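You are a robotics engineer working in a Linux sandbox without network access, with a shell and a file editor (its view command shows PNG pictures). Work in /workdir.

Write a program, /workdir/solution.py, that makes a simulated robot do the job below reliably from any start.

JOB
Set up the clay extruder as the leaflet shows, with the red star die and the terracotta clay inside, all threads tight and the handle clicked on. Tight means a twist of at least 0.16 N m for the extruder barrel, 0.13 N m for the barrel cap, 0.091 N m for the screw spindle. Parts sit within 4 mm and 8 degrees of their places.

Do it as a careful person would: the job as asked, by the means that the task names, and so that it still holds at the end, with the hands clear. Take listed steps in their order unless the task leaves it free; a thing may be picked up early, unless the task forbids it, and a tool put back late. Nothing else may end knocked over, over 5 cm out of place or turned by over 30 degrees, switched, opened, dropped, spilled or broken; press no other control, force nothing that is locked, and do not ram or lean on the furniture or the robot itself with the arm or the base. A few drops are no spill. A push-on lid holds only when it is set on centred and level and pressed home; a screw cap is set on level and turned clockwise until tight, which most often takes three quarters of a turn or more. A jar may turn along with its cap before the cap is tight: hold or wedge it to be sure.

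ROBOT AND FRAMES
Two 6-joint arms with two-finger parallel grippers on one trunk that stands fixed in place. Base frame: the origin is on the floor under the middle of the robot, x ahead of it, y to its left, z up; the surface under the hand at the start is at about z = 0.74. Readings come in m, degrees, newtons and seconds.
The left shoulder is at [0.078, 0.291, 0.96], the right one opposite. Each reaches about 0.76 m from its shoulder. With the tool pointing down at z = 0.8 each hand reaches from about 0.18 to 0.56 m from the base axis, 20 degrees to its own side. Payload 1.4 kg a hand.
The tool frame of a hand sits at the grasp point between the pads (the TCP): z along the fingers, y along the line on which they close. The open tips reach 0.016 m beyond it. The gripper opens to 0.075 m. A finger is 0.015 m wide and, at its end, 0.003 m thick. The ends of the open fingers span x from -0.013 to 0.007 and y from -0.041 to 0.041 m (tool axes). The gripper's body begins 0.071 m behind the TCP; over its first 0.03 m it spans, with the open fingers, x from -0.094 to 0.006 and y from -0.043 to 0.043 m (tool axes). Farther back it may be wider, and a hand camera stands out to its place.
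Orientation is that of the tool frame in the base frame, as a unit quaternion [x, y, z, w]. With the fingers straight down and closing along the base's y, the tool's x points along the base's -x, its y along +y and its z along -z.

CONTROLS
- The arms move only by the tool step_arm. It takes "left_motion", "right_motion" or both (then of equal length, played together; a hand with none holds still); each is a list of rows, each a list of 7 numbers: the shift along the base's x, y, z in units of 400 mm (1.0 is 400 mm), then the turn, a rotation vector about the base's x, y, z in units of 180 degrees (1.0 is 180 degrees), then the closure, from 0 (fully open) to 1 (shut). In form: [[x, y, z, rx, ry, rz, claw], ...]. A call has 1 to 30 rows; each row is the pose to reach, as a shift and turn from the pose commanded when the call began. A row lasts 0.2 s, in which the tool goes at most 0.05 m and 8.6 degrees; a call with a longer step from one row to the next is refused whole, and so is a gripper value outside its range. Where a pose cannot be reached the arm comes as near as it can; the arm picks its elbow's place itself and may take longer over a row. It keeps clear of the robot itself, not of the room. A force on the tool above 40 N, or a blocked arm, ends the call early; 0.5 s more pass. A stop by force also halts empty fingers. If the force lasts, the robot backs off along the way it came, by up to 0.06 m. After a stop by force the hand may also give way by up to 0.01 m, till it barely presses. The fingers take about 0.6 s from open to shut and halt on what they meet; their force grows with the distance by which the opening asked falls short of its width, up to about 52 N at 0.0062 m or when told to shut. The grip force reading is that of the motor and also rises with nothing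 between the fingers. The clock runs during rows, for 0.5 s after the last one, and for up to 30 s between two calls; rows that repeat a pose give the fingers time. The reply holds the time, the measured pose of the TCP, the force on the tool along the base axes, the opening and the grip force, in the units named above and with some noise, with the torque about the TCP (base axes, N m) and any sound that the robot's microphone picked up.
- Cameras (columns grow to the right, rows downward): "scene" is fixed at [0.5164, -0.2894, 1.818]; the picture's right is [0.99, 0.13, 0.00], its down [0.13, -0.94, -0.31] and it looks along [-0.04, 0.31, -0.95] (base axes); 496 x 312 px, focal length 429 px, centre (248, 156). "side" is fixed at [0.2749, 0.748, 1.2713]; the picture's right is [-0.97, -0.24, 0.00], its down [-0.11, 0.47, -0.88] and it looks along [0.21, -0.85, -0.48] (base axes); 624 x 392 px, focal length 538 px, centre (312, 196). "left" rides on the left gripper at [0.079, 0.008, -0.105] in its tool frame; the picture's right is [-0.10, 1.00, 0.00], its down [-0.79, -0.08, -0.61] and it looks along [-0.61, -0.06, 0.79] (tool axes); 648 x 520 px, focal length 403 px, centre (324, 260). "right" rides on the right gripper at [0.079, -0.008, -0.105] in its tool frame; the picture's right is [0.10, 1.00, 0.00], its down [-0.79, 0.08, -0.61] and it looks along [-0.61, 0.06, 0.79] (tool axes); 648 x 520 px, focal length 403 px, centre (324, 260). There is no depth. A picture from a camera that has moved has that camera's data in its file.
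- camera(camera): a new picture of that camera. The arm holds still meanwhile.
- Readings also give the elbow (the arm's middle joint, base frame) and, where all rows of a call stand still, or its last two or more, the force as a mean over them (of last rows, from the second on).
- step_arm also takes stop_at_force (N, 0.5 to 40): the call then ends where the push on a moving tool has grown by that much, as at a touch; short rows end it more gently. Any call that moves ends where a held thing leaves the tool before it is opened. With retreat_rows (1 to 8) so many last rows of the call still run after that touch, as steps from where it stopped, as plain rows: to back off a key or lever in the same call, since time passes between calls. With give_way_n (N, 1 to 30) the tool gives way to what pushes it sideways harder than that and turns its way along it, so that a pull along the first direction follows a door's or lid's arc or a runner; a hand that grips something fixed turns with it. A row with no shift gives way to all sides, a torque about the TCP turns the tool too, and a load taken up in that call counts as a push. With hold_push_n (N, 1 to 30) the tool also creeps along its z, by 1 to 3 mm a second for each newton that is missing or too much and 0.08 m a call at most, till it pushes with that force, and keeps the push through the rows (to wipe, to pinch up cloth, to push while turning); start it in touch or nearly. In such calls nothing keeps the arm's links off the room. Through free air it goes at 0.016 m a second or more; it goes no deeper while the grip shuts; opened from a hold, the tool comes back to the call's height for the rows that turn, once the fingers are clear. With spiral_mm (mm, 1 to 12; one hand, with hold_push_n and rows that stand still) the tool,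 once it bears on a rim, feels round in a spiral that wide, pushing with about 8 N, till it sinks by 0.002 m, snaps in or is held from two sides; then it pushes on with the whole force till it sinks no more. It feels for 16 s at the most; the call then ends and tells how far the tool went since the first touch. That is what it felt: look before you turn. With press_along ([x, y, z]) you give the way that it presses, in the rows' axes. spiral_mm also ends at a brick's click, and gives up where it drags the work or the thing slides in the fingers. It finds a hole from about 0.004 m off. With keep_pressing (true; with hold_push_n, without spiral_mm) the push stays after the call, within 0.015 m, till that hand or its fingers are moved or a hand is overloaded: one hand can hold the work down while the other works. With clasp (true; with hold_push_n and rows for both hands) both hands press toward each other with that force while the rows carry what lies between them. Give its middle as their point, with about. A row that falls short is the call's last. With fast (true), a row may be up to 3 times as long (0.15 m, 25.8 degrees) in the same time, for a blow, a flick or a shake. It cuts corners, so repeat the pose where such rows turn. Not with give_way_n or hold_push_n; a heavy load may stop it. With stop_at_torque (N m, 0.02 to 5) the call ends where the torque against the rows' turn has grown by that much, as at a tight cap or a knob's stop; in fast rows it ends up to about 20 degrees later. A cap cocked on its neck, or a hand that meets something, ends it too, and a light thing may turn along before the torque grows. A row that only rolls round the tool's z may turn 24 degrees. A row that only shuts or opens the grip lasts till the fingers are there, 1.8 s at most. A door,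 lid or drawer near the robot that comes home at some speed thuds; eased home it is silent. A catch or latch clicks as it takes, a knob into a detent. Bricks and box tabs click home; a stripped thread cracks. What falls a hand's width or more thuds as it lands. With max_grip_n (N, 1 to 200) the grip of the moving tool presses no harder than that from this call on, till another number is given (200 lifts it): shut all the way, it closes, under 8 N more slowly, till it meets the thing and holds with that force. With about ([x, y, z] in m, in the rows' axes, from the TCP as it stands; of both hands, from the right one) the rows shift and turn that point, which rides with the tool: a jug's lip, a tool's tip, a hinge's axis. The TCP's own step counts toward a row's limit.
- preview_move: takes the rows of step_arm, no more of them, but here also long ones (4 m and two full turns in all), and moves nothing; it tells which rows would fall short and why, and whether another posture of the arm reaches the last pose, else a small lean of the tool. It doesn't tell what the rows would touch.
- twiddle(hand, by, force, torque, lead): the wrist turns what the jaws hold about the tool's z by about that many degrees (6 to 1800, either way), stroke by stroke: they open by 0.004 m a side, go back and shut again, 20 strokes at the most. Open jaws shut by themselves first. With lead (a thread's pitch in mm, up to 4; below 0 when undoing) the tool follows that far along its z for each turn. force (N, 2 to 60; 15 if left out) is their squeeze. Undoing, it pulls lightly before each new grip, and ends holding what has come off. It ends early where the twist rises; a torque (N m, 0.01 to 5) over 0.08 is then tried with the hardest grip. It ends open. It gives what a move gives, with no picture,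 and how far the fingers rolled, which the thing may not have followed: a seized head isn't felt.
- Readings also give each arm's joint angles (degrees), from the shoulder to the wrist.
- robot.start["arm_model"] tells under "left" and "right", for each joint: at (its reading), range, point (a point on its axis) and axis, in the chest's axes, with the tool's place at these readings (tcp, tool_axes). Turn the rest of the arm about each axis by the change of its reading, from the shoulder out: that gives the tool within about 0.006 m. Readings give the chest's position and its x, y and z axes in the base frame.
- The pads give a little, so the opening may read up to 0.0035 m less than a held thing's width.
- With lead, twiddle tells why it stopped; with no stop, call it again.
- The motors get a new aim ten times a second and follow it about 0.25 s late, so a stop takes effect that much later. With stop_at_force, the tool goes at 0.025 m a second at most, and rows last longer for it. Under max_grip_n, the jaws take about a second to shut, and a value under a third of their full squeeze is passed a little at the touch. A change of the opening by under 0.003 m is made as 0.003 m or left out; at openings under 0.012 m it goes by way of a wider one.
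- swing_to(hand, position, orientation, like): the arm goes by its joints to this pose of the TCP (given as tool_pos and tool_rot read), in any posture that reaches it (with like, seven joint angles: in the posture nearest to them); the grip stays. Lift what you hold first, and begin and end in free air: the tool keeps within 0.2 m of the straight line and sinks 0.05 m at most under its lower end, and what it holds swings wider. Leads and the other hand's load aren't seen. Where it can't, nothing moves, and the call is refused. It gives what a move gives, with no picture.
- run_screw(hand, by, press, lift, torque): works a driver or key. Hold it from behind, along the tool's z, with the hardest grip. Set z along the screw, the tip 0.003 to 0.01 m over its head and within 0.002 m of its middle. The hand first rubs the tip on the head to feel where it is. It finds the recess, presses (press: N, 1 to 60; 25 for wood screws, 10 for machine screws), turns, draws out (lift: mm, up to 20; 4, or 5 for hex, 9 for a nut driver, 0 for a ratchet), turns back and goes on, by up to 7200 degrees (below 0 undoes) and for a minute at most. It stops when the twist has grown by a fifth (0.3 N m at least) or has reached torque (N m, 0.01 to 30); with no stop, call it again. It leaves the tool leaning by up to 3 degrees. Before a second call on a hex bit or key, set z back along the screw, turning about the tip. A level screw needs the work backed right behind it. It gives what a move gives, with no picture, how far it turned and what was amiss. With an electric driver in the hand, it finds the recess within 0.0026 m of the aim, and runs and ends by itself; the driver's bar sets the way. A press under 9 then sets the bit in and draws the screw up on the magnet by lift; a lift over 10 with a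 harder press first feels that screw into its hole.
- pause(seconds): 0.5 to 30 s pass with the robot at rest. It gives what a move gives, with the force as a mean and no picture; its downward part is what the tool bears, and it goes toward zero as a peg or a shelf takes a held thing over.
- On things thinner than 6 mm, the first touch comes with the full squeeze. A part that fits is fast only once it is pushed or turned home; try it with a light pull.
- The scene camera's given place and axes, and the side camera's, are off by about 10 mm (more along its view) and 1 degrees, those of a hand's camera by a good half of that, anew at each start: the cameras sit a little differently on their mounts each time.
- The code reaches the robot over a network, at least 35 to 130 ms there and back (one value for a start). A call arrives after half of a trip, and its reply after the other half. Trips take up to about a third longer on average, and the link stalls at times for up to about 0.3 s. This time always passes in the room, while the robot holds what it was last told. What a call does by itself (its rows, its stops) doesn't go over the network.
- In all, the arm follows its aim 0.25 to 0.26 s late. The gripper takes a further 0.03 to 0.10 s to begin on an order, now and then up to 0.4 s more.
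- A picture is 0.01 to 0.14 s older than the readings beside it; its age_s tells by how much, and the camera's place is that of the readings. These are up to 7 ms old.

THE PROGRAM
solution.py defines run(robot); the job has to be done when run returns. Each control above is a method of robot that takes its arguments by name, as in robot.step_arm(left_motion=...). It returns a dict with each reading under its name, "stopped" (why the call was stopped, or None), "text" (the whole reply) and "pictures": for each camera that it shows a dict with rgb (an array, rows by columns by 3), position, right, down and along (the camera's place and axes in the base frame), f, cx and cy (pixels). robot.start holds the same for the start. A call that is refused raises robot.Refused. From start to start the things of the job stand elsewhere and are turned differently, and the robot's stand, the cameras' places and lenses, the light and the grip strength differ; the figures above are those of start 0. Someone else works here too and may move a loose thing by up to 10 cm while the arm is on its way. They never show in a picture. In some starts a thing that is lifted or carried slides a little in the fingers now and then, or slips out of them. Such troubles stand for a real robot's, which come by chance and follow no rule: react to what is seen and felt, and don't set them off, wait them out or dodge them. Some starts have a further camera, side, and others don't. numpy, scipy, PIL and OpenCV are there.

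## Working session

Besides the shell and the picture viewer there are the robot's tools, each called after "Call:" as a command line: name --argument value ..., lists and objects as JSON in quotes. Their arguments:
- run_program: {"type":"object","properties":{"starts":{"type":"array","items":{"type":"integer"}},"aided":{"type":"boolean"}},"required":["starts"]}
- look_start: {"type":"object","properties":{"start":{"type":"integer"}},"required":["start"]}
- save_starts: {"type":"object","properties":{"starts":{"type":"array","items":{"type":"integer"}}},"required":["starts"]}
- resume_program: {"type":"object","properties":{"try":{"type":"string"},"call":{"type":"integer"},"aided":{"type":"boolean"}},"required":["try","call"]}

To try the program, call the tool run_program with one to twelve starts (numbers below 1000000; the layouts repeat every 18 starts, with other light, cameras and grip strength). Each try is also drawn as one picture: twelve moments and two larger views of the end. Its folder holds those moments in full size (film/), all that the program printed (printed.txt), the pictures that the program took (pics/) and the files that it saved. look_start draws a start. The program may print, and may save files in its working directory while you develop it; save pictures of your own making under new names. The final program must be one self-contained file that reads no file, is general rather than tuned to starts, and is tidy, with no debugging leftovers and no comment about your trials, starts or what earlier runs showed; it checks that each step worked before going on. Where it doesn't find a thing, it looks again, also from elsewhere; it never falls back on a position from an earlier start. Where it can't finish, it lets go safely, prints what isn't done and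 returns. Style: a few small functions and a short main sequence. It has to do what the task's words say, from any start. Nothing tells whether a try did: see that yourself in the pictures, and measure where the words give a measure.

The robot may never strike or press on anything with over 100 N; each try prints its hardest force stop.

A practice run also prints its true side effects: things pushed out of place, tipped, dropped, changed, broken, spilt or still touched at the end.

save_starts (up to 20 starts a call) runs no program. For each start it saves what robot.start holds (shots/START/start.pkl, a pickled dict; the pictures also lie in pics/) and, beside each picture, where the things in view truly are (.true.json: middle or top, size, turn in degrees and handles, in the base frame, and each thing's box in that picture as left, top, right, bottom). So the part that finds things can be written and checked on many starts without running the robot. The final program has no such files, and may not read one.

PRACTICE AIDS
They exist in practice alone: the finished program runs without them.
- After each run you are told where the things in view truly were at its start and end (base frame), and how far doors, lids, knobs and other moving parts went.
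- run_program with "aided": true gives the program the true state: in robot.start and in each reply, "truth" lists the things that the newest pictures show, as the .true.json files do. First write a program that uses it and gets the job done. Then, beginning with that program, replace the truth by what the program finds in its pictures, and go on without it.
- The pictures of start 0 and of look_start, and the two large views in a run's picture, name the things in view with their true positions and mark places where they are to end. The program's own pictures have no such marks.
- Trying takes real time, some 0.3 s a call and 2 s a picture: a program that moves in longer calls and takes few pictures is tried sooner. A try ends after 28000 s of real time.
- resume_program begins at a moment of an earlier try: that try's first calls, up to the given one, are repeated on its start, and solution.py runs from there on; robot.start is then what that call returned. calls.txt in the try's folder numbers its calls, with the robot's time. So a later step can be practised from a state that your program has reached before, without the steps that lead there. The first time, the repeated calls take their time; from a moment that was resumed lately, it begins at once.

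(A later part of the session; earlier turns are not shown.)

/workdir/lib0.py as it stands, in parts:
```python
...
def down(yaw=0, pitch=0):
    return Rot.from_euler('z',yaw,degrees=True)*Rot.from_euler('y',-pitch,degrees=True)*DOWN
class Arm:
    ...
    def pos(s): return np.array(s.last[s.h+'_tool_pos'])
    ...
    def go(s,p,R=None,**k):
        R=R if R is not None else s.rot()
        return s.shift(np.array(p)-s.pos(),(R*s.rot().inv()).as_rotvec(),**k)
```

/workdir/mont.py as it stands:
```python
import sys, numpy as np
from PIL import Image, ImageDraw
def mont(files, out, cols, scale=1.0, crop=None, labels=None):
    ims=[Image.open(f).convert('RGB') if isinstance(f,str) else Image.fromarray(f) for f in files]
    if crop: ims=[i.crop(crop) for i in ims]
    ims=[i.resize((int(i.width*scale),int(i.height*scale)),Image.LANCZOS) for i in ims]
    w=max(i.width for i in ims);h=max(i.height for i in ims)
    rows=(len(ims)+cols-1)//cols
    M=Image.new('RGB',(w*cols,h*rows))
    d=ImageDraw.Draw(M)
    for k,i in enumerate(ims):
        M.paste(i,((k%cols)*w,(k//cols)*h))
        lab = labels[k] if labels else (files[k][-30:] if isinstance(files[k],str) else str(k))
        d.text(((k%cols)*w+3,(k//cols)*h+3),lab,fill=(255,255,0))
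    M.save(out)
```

Call:
run_program --starts '[0]' --aided true

```text
start 0: the program ran to its end; ended at 13 s after 16 calls; force stops 0; side effects: none; picture: runs/002_start0/film.png
truly, at the start (base frame, m): star die middle [0.417, 0.231, 0.746], turned 12.0 degrees; terracotta clay roll middle [0.62, 0.171, 0.765], turned -174.0 degrees; brass piston middle [0.517, -0.14, 0.751], turned -46.0 degrees; extruder barrel middle [0.594, 0.253, 0.759], turned -176.0 degrees; barrel cap middle [0.617, -0.208, 0.751], turned -57.0 degrees; screw spindle middle [0.43, -0.179, 0.753], turned -119.0 degrees; tee handle middle [0.375, 0.129, 0.752], turned 101.0 degrees; square die middle [0.475, 0.23, 0.746], turned -70.0 degrees; stamper channel middle [0.48, -0.541, 0.762], turned -86.0 degrees; strap die middle [0.475, 0.29, 0.746], turned -70.0 degrees; extruder stand middle [0.512, 0.05, 0.773], turned -90.0 degrees; letter e block middle [0.555, -0.51, 0.754], turned -90.0 degrees; letter a block middle [0.555, -0.57, 0.754], turned 86.0 degrees; spindle block middle [0.55, -0.075, 0.755], turned -90.0 degrees; stamper cradle middle [0.495, -0.75, 0.755], turned -90.0 degrees
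truly, at the end (base frame, m): star die middle [0.417, 0.231, 0.746], turned 12.0 degrees; terracotta clay roll middle [0.62, 0.171, 0.765], turned -174.0 degrees; brass piston middle [0.517, -0.14, 0.751], turned -46.0 degrees; extruder barrel middle [0.594, 0.253, 0.759], turned -176.0 degrees; barrel cap middle [0.617, -0.208, 0.751], turned -57.0 degrees; screw spindle middle [0.43, -0.179, 0.753], turned -119.0 degrees; tee handle middle [0.375, 0.129, 0.752], turned 101.0 degrees; extruder stand middle [0.512, 0.05, 0.773], turned -90.0 degrees; spindle block middle [0.55, -0.075, 0.755], turned -90.0 degrees; extruder leaflet middle [0.793, 0.122, 0.873], turned -91.0 degrees; square die middle [0.475, 0.23, 0.746], turned -70.0 degrees; stamper channel middle [0.48, -0.541, 0.762], turned -86.0 degrees; strap die middle [0.475, 0.29, 0.746], turned -70.0 degrees; letter e block middle [0.555, -0.51, 0.754], turned -90.0 degrees; letter a block middle [0.555, -0.57, 0.754], turned 86.0 degrees; stamper cradle middle [0.495, -0.75, 0.755], turned -90.0 degrees
 90.3, -31.5]
right_elbow: [0.1012, -0.326, 1.222]
left joints allow a turn about the tool's z of: [130.0, -100.0]
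chest position: [0.0001, 0.0, 0.96]
chest axes: [[1.0, 0.0, 0.0], [0.0, 1.0, 0.0], [0.0, 0.0, 1.0]]
t: 9.8
left_tool_pos: [0.5644, 0.2555, 0.8927]
left_tool_rot: [-0.022, 0.807, 0.018, 0.59]
left_force: [4.4, -0.9, -0.9]
left_moment: [-0.07, 0.09, 0.08]
left_finger_gap: 0.075
left_gripper_force: 0.0
left_joint angles: [8.4, 24.5, 0.0, 128.8, -45.3, 101.2, 3.4]
left_elbow: [0.188, 0.281, 1.1998]
right_tool_pos: [0.2689, -0.4591, 0.9611]
right_tool_rot: [0.004, 1.0, -0.002, -0.003]
right_force: [1.4, 0.3, 0.0]
right_moment: [0.0, -0.01, 0.05]
right_finger_gap: 0.075
right_gripper_force: 0.0
right_joint angles: [-32.1, 6.1, 0.0, 102.5, 71.5, 90.3, -31.5]
right_elbow: [0.1012, -0.326, 1.222]
left joints allow a turn about the tool's z of: [120.0, -110.0]
chest position: [0.0001, 0.0, 0.96]
chest axes: [[1.0, 0.0, 0.0], [0.0, 1.0, 0.0], [0.0, 0.0, 1.0]]
t: 11.3
left_tool_pos: [0.552, 0.1485, 0.9104]
left_tool_rot: [0.029, 0.79, -0.009, 0.612]
left_force: [-3.9, 2.1, 0.6]
left_moment: [0.13, 0.02, -0.1]
left_finger_gap: 0.075
left_gripper_force: 0.1
left_joint angles: [22.9, 24.6, 0.0, 126.7, -46.0, 109.3, 4.0]
left_elbow: [0.18, 0.2491, 1.2]
right_tool_pos: [0.2689, -0.4592, 0.9611]
right_tool_rot: [0.004, 1.0, -0.002, -0.003]
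right_force: [0.1, 0.9, 0.1]
right_moment: [0.01, 0.0, -0.01]
right_finger_gap: 0.075
right_gripper_force: 0.2
right_joint angles: [-32.1, 6.1, 0.0, 102.5, 71.5, 90.3, -31.5]
right_elbow: [0.1012, -0.326, 1.222]
left joints allow a turn about the tool's z of: [120.0, -110.0]
chest position: [0.0001, 0.0, 0.96]
chest axes: [[1.0, 0.0, 0.0], [0.0, 1.0, 0.0], [0.0, 0.0, 1.0]]
t: 12.7
left_tool_pos: [0.5677, 0.0459, 0.9267]
left_tool_rot: [-0.006, 0.78, -0.013, 0.626]
left_force: [-4.9, 5.2, 1.5]
left_moment: [0.03, -0.1, -0.07]
left_finger_gap: 0.075
left_gripper_force: 0.0
left_joint angles: [35.3, 33.3, 0.0, 108.7, -36.9, 123.6, 10.0]
left_elbow: [0.1948, 0.205, 1.1809]
right_tool_pos: [0.2689, -0.4592, 0.9611]
right_tool_rot: [0.004, 1.0, -0.002, -0.003]
right_force: [1.0, -0.2, -0.3]
right_moment: [0.01, 0.0, -0.01]
right_finger_gap: 0.075
right_gripper_force: 0.0
right_joint angles: [-32.1, 6.1, 0.0, 102.5, 71.5, 90.3, -31.5]
right_elbow: [0.1012, -0.326, 1.222]
left joints allow a turn about the tool's z of: [130.0, -100.0]
chest position: [0.0001, 0.0, 0.96]
chest axes: [[1.0, 0.0, 0.0], [0.0, 1.0, 0.0], [0.0, 0.0, 1.0]]
```

```bash
cd /workdir; ls runs/002_start0 runs/002_start0/pics; head -50 runs/002_start0/printed.txt; cat runs/002_start0/calls.txt; python3 -c "
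from mont import *
import glob
f=sorted(glob.glob('runs/002_start0/pics/*left.png'))
print(f)
ims=[np.array(Image.open(x).convert('RGB').rotate(180)) for x in f]
mont(ims[-8:],'v/a.png',3)
"
```

```text
runs/002_start0:
calls.txt
film
film.png
pics
printed.txt
solution.py

runs/002_start0/pics:
000_left.json
000_left.png
000_right.json
000_right.png
000_scene.json
000_scene.png
000_side.json
000_side.png
002_left.json
002_left.png
004_left.json
004_left.png
006_left.json
006_left.png
009_left.json
009_left.png
011_left.json
011_left.png
013_left.json
013_left.png
016_left.json
016_left.png
018_left.json
018_left.png
t: 1.5
left_tool_pos: [0.3894, 0.1504, 1.0021]
left_tool_rot: [-0.003, 0.987, -0.008, 0.162]
left_force: [-6.4, 2.3, -3.3]
left_moment: [-0.07, 0.11, 0.06]
left_finger_gap: 0.075
left_gripper_force: 0.1
left_joint angles: [24.8, 12.4, 0.0, 85.2, 64.8, 97.0, 24.1]
left_elbow: [0.1298, 0.268, 1.218]
right_tool_pos: [0.2689, -0.4592, 0.9611]
right_tool_rot: [0.004, 1.0, -0.002, -0.003]
right_force: [-0.1, 0.3, 0.9]
right_moment: [0.04, 0.0, -0.02]
right_finger_gap: 0.075
right_gripper_force: 0.1
right_joint angles: [-32.1, 6.1, 0.0, 102.5, 71.5, 90.3, -31.5]
right_elbow: [0.1012, -0.326, 1.222]
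left joints allow a turn about the tool's z of: [150.0, -90.0]
chest position: [0.0001, 0.0, 0.96]
chest axes: [[1.0, 0.0, 0.0], [0.0, 1.0, 0.0], [0.0, 0.0, 1.0]]
dict_keys(['stopped', 'text', 't', 'left_tool_pos', 'left_tool_rot', 'left_force', 'left_moment', 'left_finger_gap', 'left_gripper_force', 'left_joint angles', 'left_elbow', 'right_tool_pos', 'right_tool_rot', 'right_force', 'right_moment', 'right_finger_gap', 'right_gripper_force', 'right_joint angles', 'right_elbow', "left joints allow a turn about the tool's z of", 'chest position', 'chest axes', 'truth', 'pictures']) []
taken dict_keys(['stopped', 'text', 'taken', 'truth', 'pictures'])
t: 3.1
left_tool_pos: [0.5215, 0.1966, 0.9774]
left_tool_rot: [-0.001, 0.91, 0.0, 0.416]
left_force: [0.9, -1.4, 2.3]
left_moment: [-0.1, 0.15, 0.01]
left_finger_gap: 0.075
left_gripper_force: 0.1
left_joint angles: [15.9, 12.3, 0.0, 102.6, 17.0, 102.1, 10.6]
left_elbow: [0.1329, 0.2791, 1.2179]
right_tool_pos: [0.2689, -0.4591, 0.9611]
right_tool_rot: [0.004, 1.0, -0.002, -0.003]
right_force: [0.3, -0.3, -0.2]
right_moment: [0.01, 0.04, 0.01]
right_finger_gap: 0.075
right_gripper_force: 0.0
right_joint angles: [-32.1, 6.1, 0.0, 102.5, 71.5, 90.3, -31.5]
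right_elbow: [0.1012, -0.326, 1.222]
left joints allow a turn about the tool's z of: [130.0, -110.0]
chest position: [0.0001, 0.0, 0.96]
chest axes: [[1.0, 0.0, 0.0], [0.0, 1.0, 0.0], [0.0, 0.0, 1.0]]
t: 4.6
left_tool_pos: [0.5844, 0.2525, 0.9799]
left_tool_rot: [-0.01, 0.793, 0.013, 0.609]
left_force: [0.2, -1.0, 3.5]
left_moment: [-0.01, 0.09, 0.16]
left_finger_gap: 0.075
left_gripper_force: 0.1
left_joint angles: [8.0, 15.6, 0.0, 119.1, -29.7, 99.7, 2.1]
1 1.5 s step_arm
2 1.6 s camera
3 3.1 s step_arm
4 3.2 s camera
5 4.6 s step_arm
6 4.6 s camera
7 6.1 s step_arm
8 6.2 s camera
9 7.6 s step_arm
10 7.7 s camera
11 9.8 s step_arm
12 9.9 s camera
13 11.3 s step_arm
14 11.3 s camera
15 12.7 s step_arm
16 12.7 s camera
['runs/002_start0/pics/000_left.png', 'runs/002_start0/pics/002_left.png', 'runs/002_start0/pics/004_left.png', 'runs/002_start0/pics/006_left.png', 'runs/002_start0/pics/009_left.png', 'runs/002_start0/pics/011_left.png', 'runs/002_start0/pics/013_left.png', 'runs/002_start0/pics/016_left.png', 'runs/002_start0/pics/018_left.png']
```

View /workdir/v/a.png

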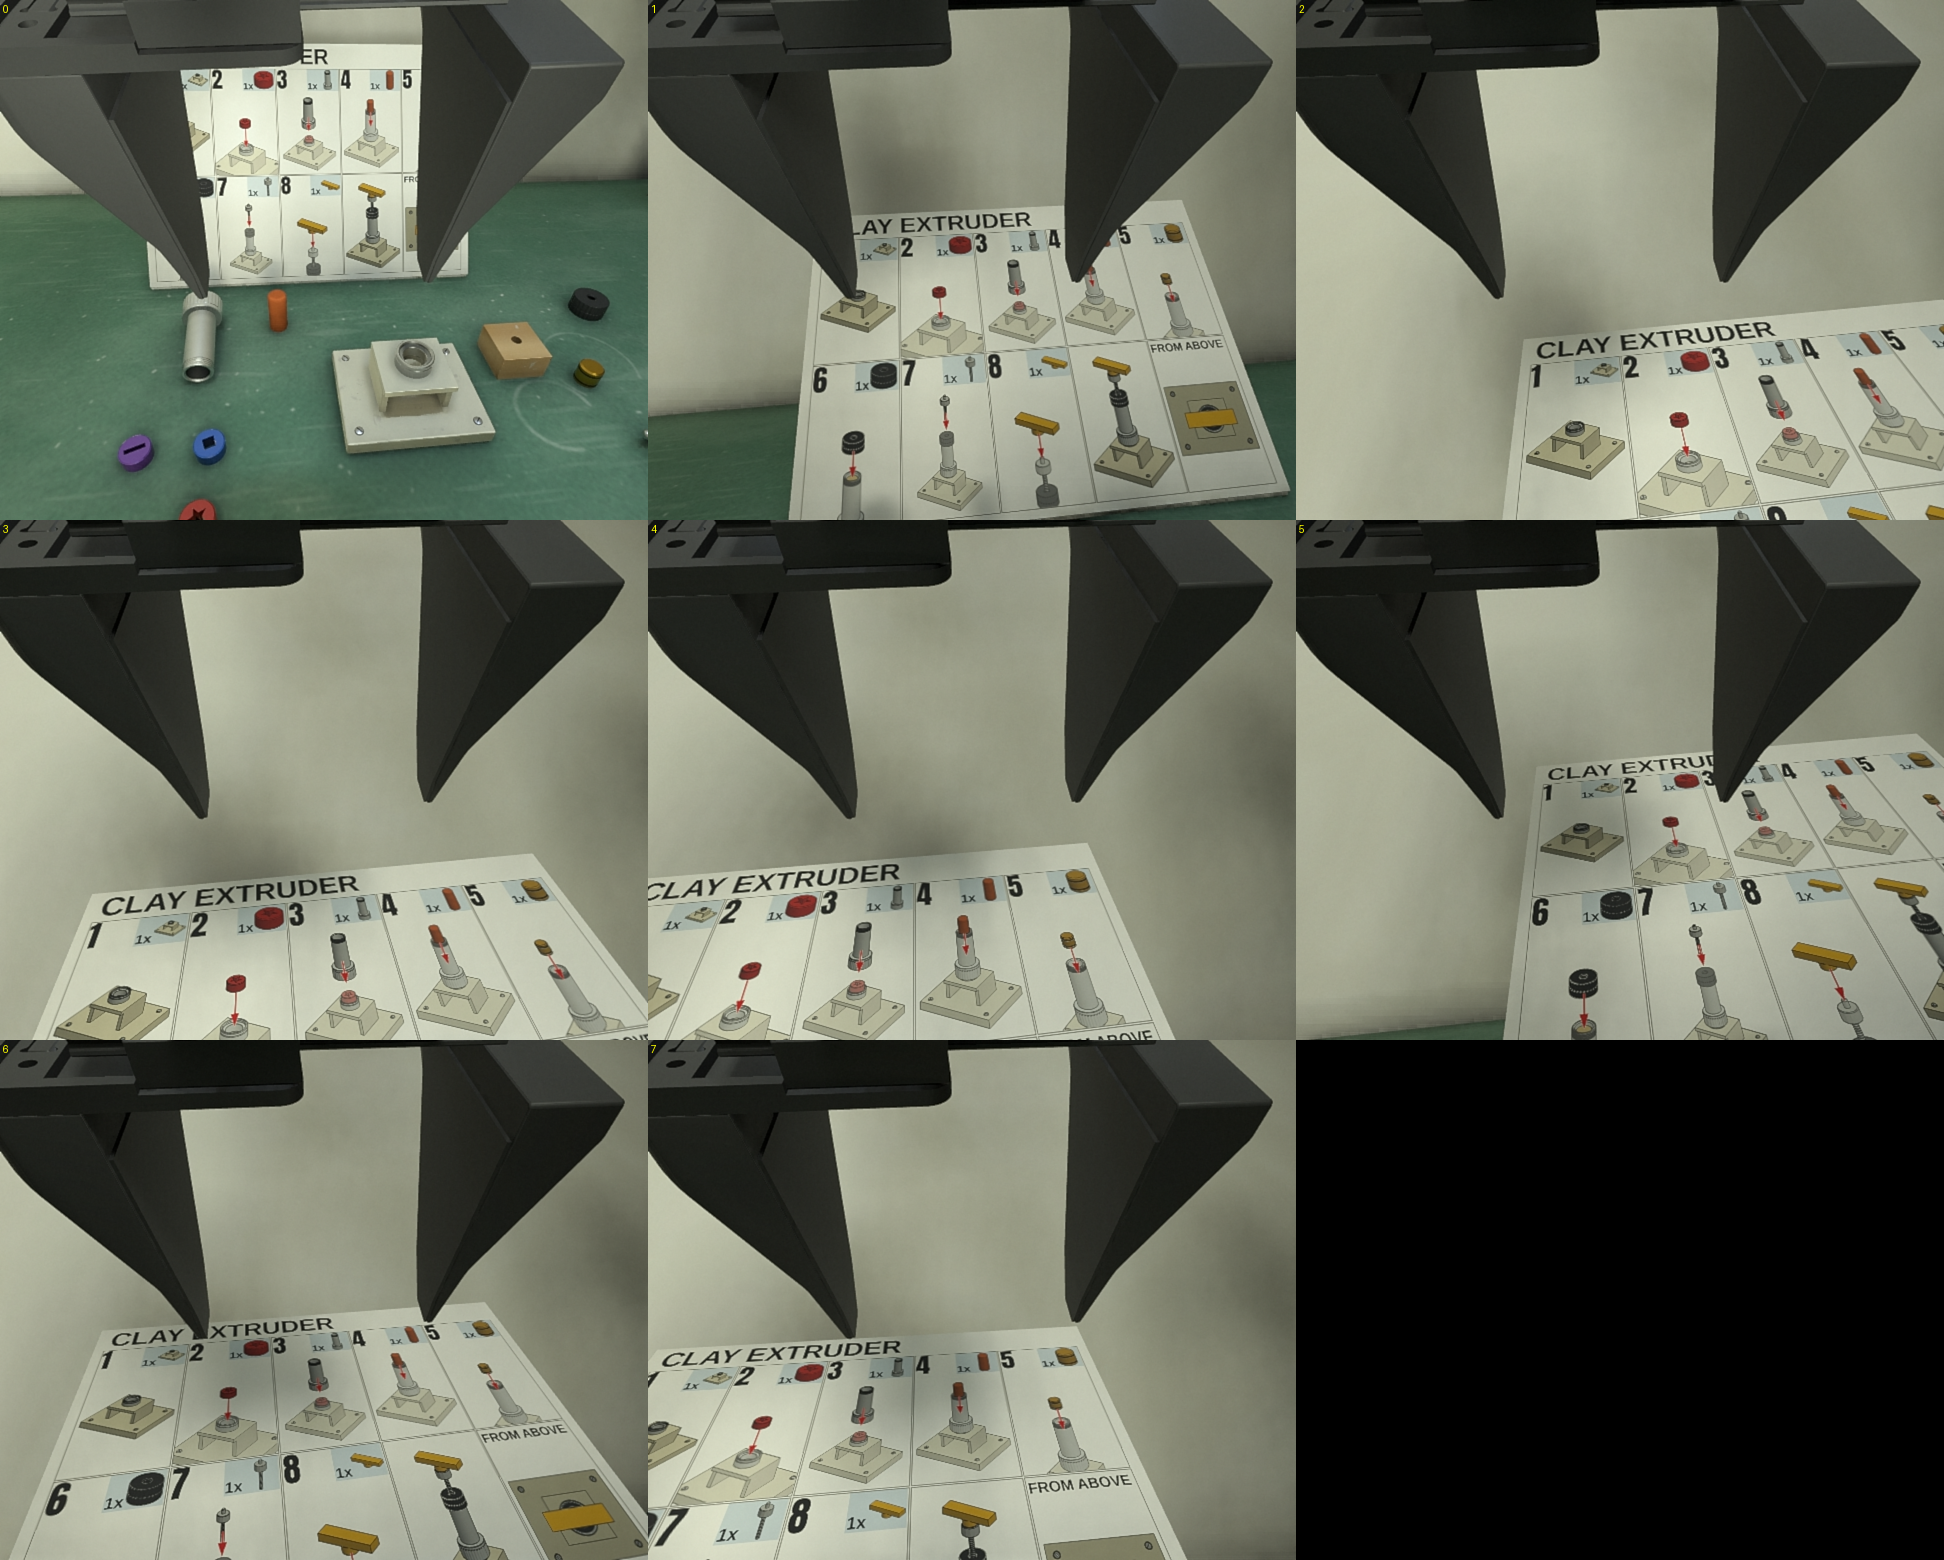

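```bash
cd /workdir; python3 - <<'E'
import json
t=json.load(open('shots/5/pics/000_scene.true.json'))
for x in t['things']: print(x)
E
cat lib0.py > solution.py; cat >> solution.py <<'E'
def run(robot):
    L=Arm(robot,'left')
    for p,pitch in [([0.58,0.23,0.99],30),([0.60,0.12,0.99],30),([0.60,0.02,0.99],30),([0.58,0.02,0.90],25),([0.58,0.12,0.90],25),([0.58,0.23,0.90],25)]:
        L.go(p,down(0,pitch)); print(L.pos())
        robot.camera(camera='left')
    L.go([0.45,0.23,0.90],down(0,0))
    T={x['name']:x for x in robot.start['truth']} if isinstance(robot.start['truth'],list) else robot.start['truth']
    for n,dz in [('extruder barrel',0.04),('star die',0.025),('tee handle',0.04),('extruder stand',0.055),('spindle block',0.04),('brass piston',0.03),('screw spindle',0.035)]:
        c=np.array(T[n]['centre'])
        L.go([c[0]-0.02,c[1],0.88],down(-20,0))
        L.go([c[0]-0.02,c[1],c[2]+dz+0.01],down(-20,0)); print(n,L.pos())
        robot.camera(camera='left')
        L.go([c[0]-0.02,c[1],0.88],down(-20,0))
    L.go([0.4,0.3,0.95],down())
    R=Arm(robot,'right')
    for n,dz in [('barrel cap',0.03),('screw spindle',0.035)]:
        c=np.array(T[n]['centre'])
        R.go([c[0]-0.02,c[1],0.88],down(0,0))
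        R.go([c[0]-0.02,c[1],c[2]+dz+0.01],down(0,0)); print(n,R.pos())
        robot.camera(camera='right')
        R.go([c[0]-0.02,c[1],0.88],down(0,0))
E
```

```text
{'name': 'star die', 'centre': [0.582, 0.206, 0.746], 'size': [0.026, 0.025, 0.013], 'yaw': -100.0, 'tilt': 0, 'foot_top_z': [0.74, 0.753], 'box': [224, 130, 234, 140]}
{'name': 'terracotta clay roll', 'centre': [0.345, 0.219, 0.765], 'size': [0.02, 0.02, 0.05], 'yaw': -43.0, 'tilt': 0, 'foot_top_z': [0.74, 0.79], 'box': [246, 211, 254, 223]}
{'name': 'brass piston', 'centre': [0.4, 0.113, 0.751], 'size': [0.022, 0.021, 0.022], 'yaw': -89.0, 'tilt': 0, 'foot_top_z': [0.74, 0.762], 'box': [278, 182, 287, 192]}
{'name': 'extruder barrel', 'centre': [0.414, 0.429, 0.759], 'size': [0.043, 0.043, 0.095], 'yaw': 157.0, 'tilt': 95, 'foot_top_z': [0.733, 0.785], 'box': [154, 195, 169, 235]}
{'name': 'barrel cap', 'centre': [0.373, -0.005, 0.751], 'size': [0.039, 0.039, 0.022], 'yaw': 1.0, 'tilt': 0, 'foot_top_z': [0.74, 0.762], 'box': [320, 175, 336, 192]}
{'name': 'screw spindle', 'centre': [0.337, 0.098, 0.753], 'size': [0.027, 0.027, 0.079], 'yaw': 85.0, 'tilt': 90, 'foot_top_z': [0.74, 0.767], 'box': [281, 200, 311, 212]}
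{'name': 'tee handle', 'centre': [0.635, -0.003, 0.752], 'size': [0.084, 0.023, 0.024], 'yaw': -29.0, 'tilt': 0, 'foot_top_z': [0.74, 0.764], 'box': [288, 83, 301, 111]}
{'name': 'extruder stand', 'centre': [0.462, 0.3, 0.773], 'size': [0.13, 0.105, 0.066], 'yaw': -90.0, 'tilt': 0, 'foot_top_z': [0.74, 0.806], 'box': [210, 159, 236, 204]}
{'name': 'square die', 'centre': [0.425, 0.48, 0.746], 'size': [0.026, 0.025, 0.013], 'yaw': -70.0, 'tilt': 0, 'foot_top_z': [0.74, 0.753], 'box': [138, 212, 149, 223]}
{'name': 'spindle block', 'centre': [0.5, 0.175, 0.755], 'size': [0.05, 0.05, 0.03], 'yaw': -90.0, 'tilt': 0, 'foot_top_z': [0.74, 0.77], 'box': [237, 145, 260, 171]}
{'name': 'strap die', 'centre': [0.425, 0.54, 0.746], 'size': [0.026, 0.025, 0.013], 'yaw': -70.0, 'tilt': 0, 'foot_top_z': [0.74, 0.753], 'box': [114, 219, 126, 230]}
{'name': 'stamper channel', 'centre': [0.43, -0.291, 0.762], 'size': [0.154, 0.033, 0.044], 'yaw': -86.0, 'tilt': 0, 'foot_top_z': [0.74, 0.784]}
{'name': 'letter e block', 'centre': [0.505, -0.26, 0.754], 'size': [0.02, 0.024, 0.028], 'yaw': -90.0, 'tilt': 0, 'foot_top_z': [0.74, 0.769]}
{'name': 'letter a block', 'centre': [0.505, -0.32, 0.754], 'size': [0.02, 0.024, 0.028], 'yaw': 86.0, 'tilt': 0, 'foot_top_z': [0.74, 0.768], 'box': [412, 103, 423, 112]}
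{'name': 'extruder leaflet', 'centre': [0.767, 0.311, 0.873], 'size': [0.42, 0.193, 0.265], 'yaw': -107.0, 'tilt': 0, 'foot_top_z': [0.74, 1.005], 'box': [68, 11, 251, 118]}
```

Call:
run_program --starts '[0]' --aided true

```text
start 0: the program ran to its end; ended at 43 s after 50 calls; force stops 0; side effects: none; picture: runs/003_start0/film.png
truly, at the start (base frame, m): star die middle [0.417, 0.231, 0.746], turned 12.0 degrees; terracotta clay roll middle [0.62, 0.171, 0.765], turned -174.0 degrees; brass piston middle [0.517, -0.14, 0.751], turned -46.0 degrees; extruder barrel middle [0.594, 0.253, 0.759], turned -176.0 degrees; barrel cap middle [0.617, -0.208, 0.751], turned -57.0 degrees; screw spindle middle [0.43, -0.179, 0.753], turned -119.0 degrees; tee handle middle [0.375, 0.129, 0.752], turned 101.0 degrees; square die middle [0.475, 0.23, 0.746], turned -70.0 degrees; stamper channel middle [0.48, -0.541, 0.762], turned -86.0 degrees; strap die middle [0.475, 0.29, 0.746], turned -70.0 degrees; extruder stand middle [0.512, 0.05, 0.773], turned -90.0 degrees; letter e block middle [0.555, -0.51, 0.754], turned -90.0 degrees; letter a block middle [0.555, -0.57, 0.754], turned 86.0 degrees; spindle block middle [0.55, -0.075, 0.755], turned -90.0 degrees; stamper cradle middle [0.495, -0.75, 0.755], turned -90.0 degrees
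truly, at the end (base frame, m): star die middle [0.417, 0.231, 0.746], turned 12.0 degrees; terracotta clay roll middle [0.62, 0.171, 0.765], turned -174.0 degrees; brass piston middle [0.517, -0.14, 0.751], turned -46.0 degrees; extruder barrel middle [0.594, 0.253, 0.759], turned -176.0 degrees; barrel cap middle [0.617, -0.208, 0.751], turned -57.0 degrees; screw spindle middle [0.43, -0.179, 0.753], turned -119.0 degrees; tee handle middle [0.375, 0.129, 0.752], turned 101.0 degrees; spindle block middle [0.55, -0.075, 0.755], turned -90.0 degrees; strap die middle [0.475, 0.29, 0.746], turned -70.0 degrees; square die middle [0.475, 0.23, 0.746], turned -70.0 degrees; extruder stand middle [0.512, 0.05, 0.773], turned -90.0 degrees; letter e block middle [0.555, -0.51, 0.754], turned -90.0 degrees; stamper channel middle [0.48, -0.541, 0.762], turned -86.0 degrees; letter a block middle [0.555, -0.57, 0.754], turned 86.0 degrees; extruder leaflet middle [0.793, 0.122, 0.873], turned -91.0 degrees
[0.5718 0.2259 0.9903]
[0.5957 0.1735 0.9978]
[0.5898 0.1723 0.9841]
[0.5848 0.1432 0.9765]
[0.579  0.1216 0.9061]
[0.5791 0.2298 0.8778]
extruder barrel [0.5179 0.2393 0.8909]
star die [0.3982 0.2313 0.7946]
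tee handle [0.3553 0.1245 0.821 ]
extruder stand [0.4629 0.0694 0.8858]
spindle block [0.468  0.0647 0.881 ]
brass piston [0.4656 0.0554 0.8789]
screw spindle [0.461  0.0346 0.8713]
barrel cap [ 0.5197 -0.2655  0.8947]
screw spindle [ 0.4182 -0.1743  0.8153]
```

```bash
cd /workdir; python3 -c "
from mont import *
import glob
f=sorted(glob.glob('runs/003_start0/pics/*.png'))[4:]
print(f)
ims=[np.array(Image.open(x).convert('RGB').rotate(180)) for x in f]
mont(ims[:6],'v/a.png',3)
mont([ims[i] for i in (6,7,8,9,13,14)],'v/b.png',3)
"
```

```text
['runs/003_start0/pics/002_left.png', 'runs/003_start0/pics/004_left.png', 'runs/003_start0/pics/006_left.png', 'runs/003_start0/pics/009_left.png', 'runs/003_start0/pics/011_left.png', 'runs/003_start0/pics/013_left.png', 'runs/003_start0/pics/018_left.png', 'runs/003_start0/pics/022_left.png', 'runs/003_start0/pics/027_left.png', 'runs/003_start0/pics/032_left.png', 'runs/003_start0/pics/036_left.png', 'runs/003_start0/pics/041_left.png', 'runs/003_start0/pics/045_left.png', 'runs/003_start0/pics/051_right.png', 'runs/003_start0/pics/056_right.png']
```

View /workdir/v/a.png

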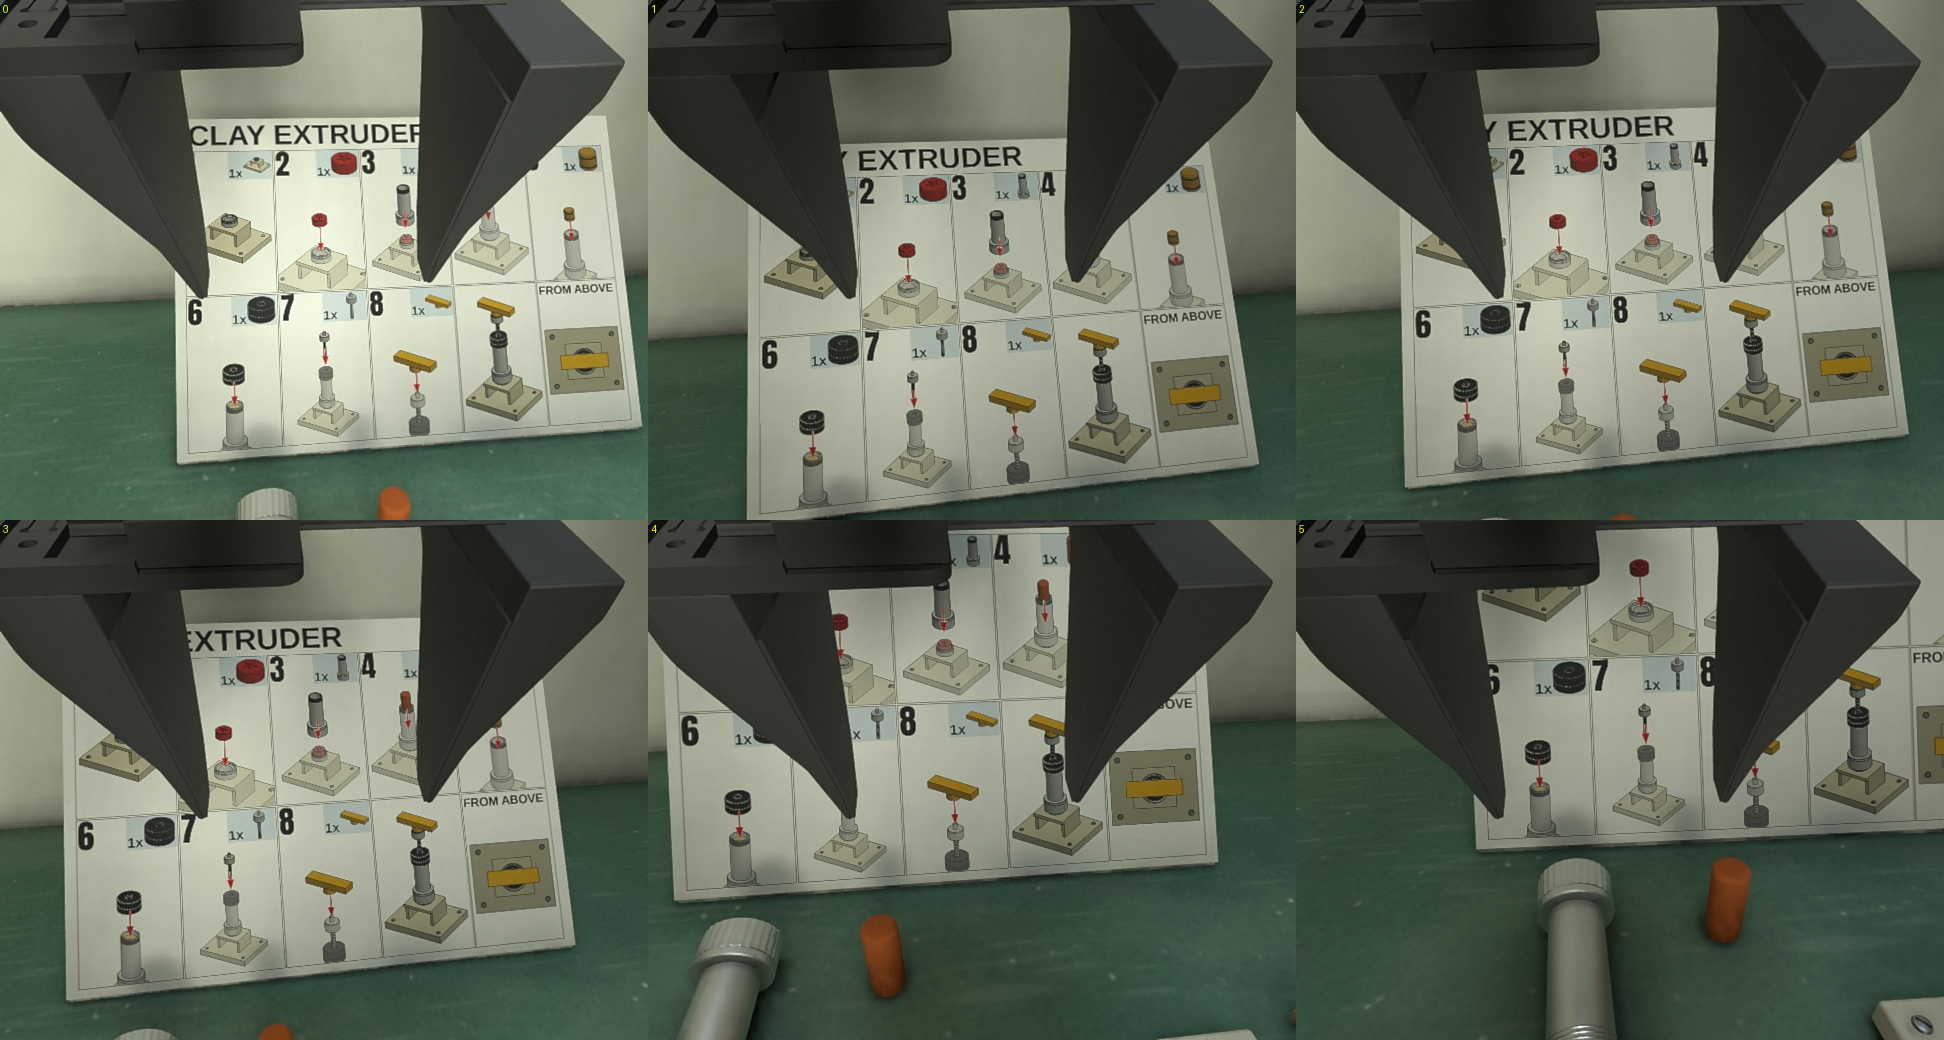

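View /workdir/v/b.png

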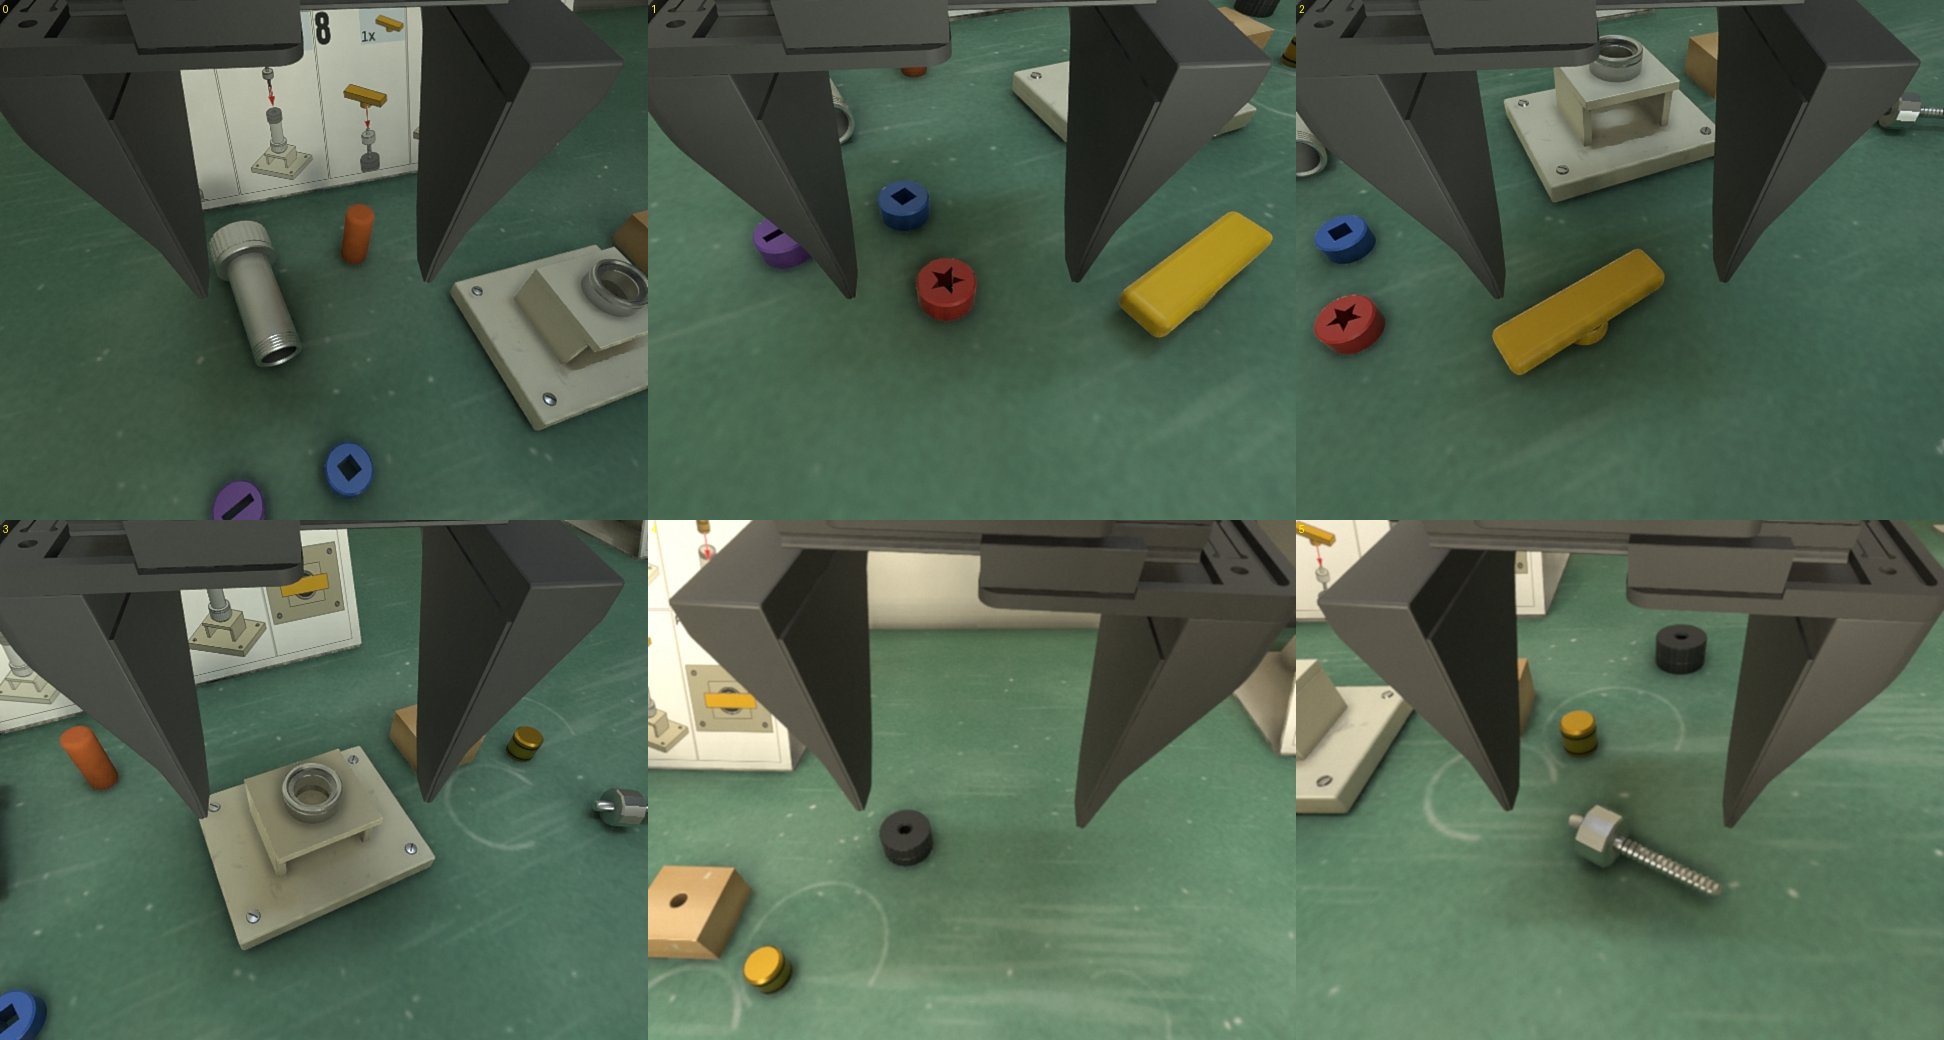

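```bash
cd /workdir; cat > kin0.py <<'E'
import numpy as np, pickle
from scipy.spatial.transform import Rotation as Rot
def fk(m,q,chest=np.array([0,0,0.96])):
    R=np.eye(3); t=np.zeros(3); pts=[]; axs=[]
    for a0,p,ax,a in zip(m['at'],m['point'],m['axis'],q):
        p=np.array(p); ax=np.array(ax)
        pts.append(R@p+t+chest); axs.append(R@ax)
        if not ax.any(): continue
        Rj=Rot.from_rotvec(ax/np.linalg.norm(ax)*np.radians(a-a0)).as_matrix()
        t=t+R@(p-Rj@p); R=R@Rj
    return R@np.array(m['tcp'])+t+chest, R@np.array(m['tool_axes']).T, np.array(pts), np.array(axs)
E
python3 - <<'E'
from kin0 import *
np.set_printoptions(precision=4,suppress=True,linewidth=150)
for st in (0,1,5):
  s=pickle.load(open(f'/workdir/shots/{st}/start.pkl','rb'))
  for h in ('left','right'):
    m=s['arm_model'][h]
    p,R,pts,axs=fk(m,[0,0,0,90,0,90,0])
    print(st,h,p); 
    if st==0: print(R); print(np.hstack([pts,axs]))
s=pickle.load(open('/workdir/shots/0/start.pkl','rb'))
m=s['arm_model']['left']
print(fk(m,[35.3, 33.3, 0.0, 108.7, -36.9, 123.6, 10.0])[0],[0.5677, 0.0459, 0.9267])
print(fk(m,[8.4, 24.5, 0.0, 128.8, -45.3, 101.2, 3.4])[0],[0.5644, 0.2555, 0.8927])
import json
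# camera errors from boxes
for st in range(18):
  s=pickle.load(open(f'/workdir/shots/{st}/start.pkl','rb'))
  out=[]
  for h in ('left','right','scene'):
    c=s['pictures'][h]; T=json.load(open(f'/workdir/shots/{st}/pics/000_{h}.true.json'))['things']
    e=[]
    for x in T:
        if 'box' in x and ('die' in x['name'] or 'piston' in x['name'] or 'cap' in x['name'] or 'letter' in x['name']):
            d=np.array(x['centre'])-c['position']; u=c['cx']+c['f']*(d@c['right'])/(d@c['along']); v=c['cy']+c['f']*(d@c['down'])/(d@c['along'])
            b=x['box']; e.append([(b[0]+b[2])/2-u,(b[1]+b[3])/2-v])
    out.append(f"{h} f={c['f']} {np.round(np.median(e,0),1) if e else None}")
  R=Rot.from_quat(s['left_tool_rot']); c=s['pictures']['left']
  print(st,*out, R.inv().apply(c['position']-s['left_tool_pos']), R.inv().apply(c['along']), c['rgb'].shape)
E
```

```text
0 left [0.5653 0.3    1.24  ]
[[ 0.     -0.0001  1.    ]
 [-0.0001  1.      0.0001]
 [-1.     -0.0001  0.    ]]
[[ 0.06    0.3     0.9191  0.      0.     -1.    ]
 [ 0.08    0.3     0.96   -0.0001  1.      0.    ]
 [ 0.08    0.3     0.96    0.      0.      0.    ]
 [ 0.08    0.3     1.224  -0.0001  1.      0.    ]
 [ 0.325   0.3     1.284  -0.0001  1.     -0.    ]
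 [ 0.399   0.3     1.3235 -0.     -0.      1.    ]
 [ 0.4343  0.3     1.284  -1.     -0.0001 -0.    ]]
0 right [ 0.5653 -0.3001  1.2401]
[[ 0.      0.0001  1.    ]
 [ 0.      1.     -0.    ]
 [-1.      0.     -0.    ]]
[[ 0.06   -0.3     0.9191  0.      0.      1.    ]
 [ 0.08   -0.3     0.96    0.      1.      0.    ]
 [ 0.08   -0.3     0.96    0.      0.      0.    ]
 [ 0.0801 -0.3     1.224   0.      1.      0.    ]
 [ 0.325  -0.3     1.284   0.      1.      0.    ]
 [ 0.399  -0.3     1.3236 -0.      0.     -1.    ]
 [ 0.4343 -0.3001  1.284   1.     -0.     -0.    ]]
1 left [0.5653 0.3    1.2399]
1 right [ 0.5653 -0.3     1.24  ]
5 left [0.5653 0.3    1.2399]
5 right [ 0.5652 -0.3     1.24  ]
[0.5674 0.0457 0.9263] [0.5677, 0.0459, 0.9267]
[0.5645 0.2556 0.8931] [0.5644, 0.2555, 0.8927]
0 left f=403.1 [ 9.8 15. ] right f=403.1 [ 21.4 -11.7] scene f=428.6 [-8.6  2.6] [ 0.0794  0.008  -0.1052] [-0.6097 -0.0597  0.7903] (520, 648, 3)
1 left f=403.1 [-15.4   8.8] right f=403.1 [ 13.9 -18.1] scene f=386.1 [ 0.7 -1.7] [ 0.0793  0.0082 -0.105 ] [-0.6105 -0.0597  0.7897] (520, 648, 3)
2 left f=403.1 [ -3.2 -14.4] right f=403.1 [  9.3 -13.4] scene f=303.2 [ 2.  -1.3] [ 0.0794  0.0079 -0.1048] [-0.61   -0.0588  0.7901] (520, 648, 3)
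3 left f=403.1 [12.9 26.2] right f=403.1 [24.6 -4.2] scene f=299.8 [ 4.7 -2.6] [ 0.0791  0.0076 -0.1048] [-0.6091 -0.0586  0.7908] (520, 648, 3)
4 left f=403.1 [-0.2 -0.9] right f=403.1 [ 2.8 -8.3] scene f=390.4 [-4.3 -0. ] [ 0.079   0.0081 -0.1047] [-0.6097 -0.0613  0.7903] (520, 648, 3)
5 left f=403.1 [17.   6.6] right f=403.1 [20.6 -5.6] scene f=396.2 [-1.5  4.2] [ 0.0789  0.0082 -0.1051] [-0.6087 -0.06    0.7912] (520, 648, 3)
6 left f=403.1 [15.3 -2. ] right f=403.1 [ -3.9 -22.6] scene f=411.5 [ -2.5 -10.7] [ 0.0793  0.008  -0.1047] [-0.6095 -0.0607  0.7905] (520, 648, 3)
7 left f=403.1 [  1.6 -27.6] right f=403.1 [-9.   0.4] scene f=322.6 [ 1.2 -1.6] [ 0.0793  0.0079 -0.1048] [-0.611  -0.0611  0.7894] (520, 648, 3)
8 left f=403.1 [7.  6.5] right f=403.1 [-4.7  2.5] scene f=428.6 [-5.9  7.4] [ 0.0792  0.0079 -0.1047] [-0.6098 -0.0586  0.7903] (520, 648, 3)
9 left f=403.1 [27.5 22.3] right f=403.1 [13.6 15.2] scene f=276.0 [-2.6  3.4] [ 0.0791  0.0077 -0.1052] [-0.6085 -0.0612  0.7913] (520, 648, 3)
10 left f=403.1 [  6.6 -14.2] right f=403.1 [8.2 0.7] scene f=428.6 [-2.8 -8.8] [ 0.0792  0.0081 -0.1047] [-0.6103 -0.0603  0.7899] (520, 648, 3)
11 left f=403.1 [-3.5 -0.7] right f=403.1 [-18.  -12.8] scene f=391.1 [-0.9 -4.6] [ 0.0795  0.0077 -0.1052] [-0.6079 -0.0603  0.7918] (520, 648, 3)
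12 left f=403.1 [  9.  -14.7] right f=403.1 [43.1 -0.1] scene f=297.5 [-3.5 -0.3] [ 0.0791  0.0079 -0.1048] [-0.6076 -0.0596  0.7919] (520, 648, 3)
13 left f=403.1 [ 8.8 24.5] right f=403.1 [10.7 -2.6] scene f=428.6 [ 0.8 -4.6] [ 0.0791  0.0073 -0.105 ] [-0.6086 -0.0592  0.7913] (520, 648, 3)
14 left f=403.1 [-19.7  -2.4] right f=403.1 [ 20.9 -12.8] scene f=397.5 [  1.9 -12.9] [ 0.0793  0.0078 -0.1046] [-0.6093 -0.0608  0.7906] (520, 648, 3)
15 left f=403.1 [2.5 3. ] right f=403.1 [6.8 4.9] scene f=386.7 [1.7 0.4] [ 0.0793  0.0077 -0.1049] [-0.6078 -0.0595  0.7919] (520, 648, 3)
16 left f=403.1 [-6.9  2.4] right f=403.1 [-13.5 -18. ] scene f=411.4 [ 1.1 -6.9] [ 0.0792  0.0079 -0.1049] [-0.6088 -0.0612  0.791 ] (520, 648, 3)
17 left f=403.1 [-23.3  11.1] right f=403.1 [18.6 -7.1] scene f=428.6 [-7.2  7.1] [ 0.079   0.0081 -0.1051] [-0.6078 -0.0605  0.7918] (520, 648, 3)
```

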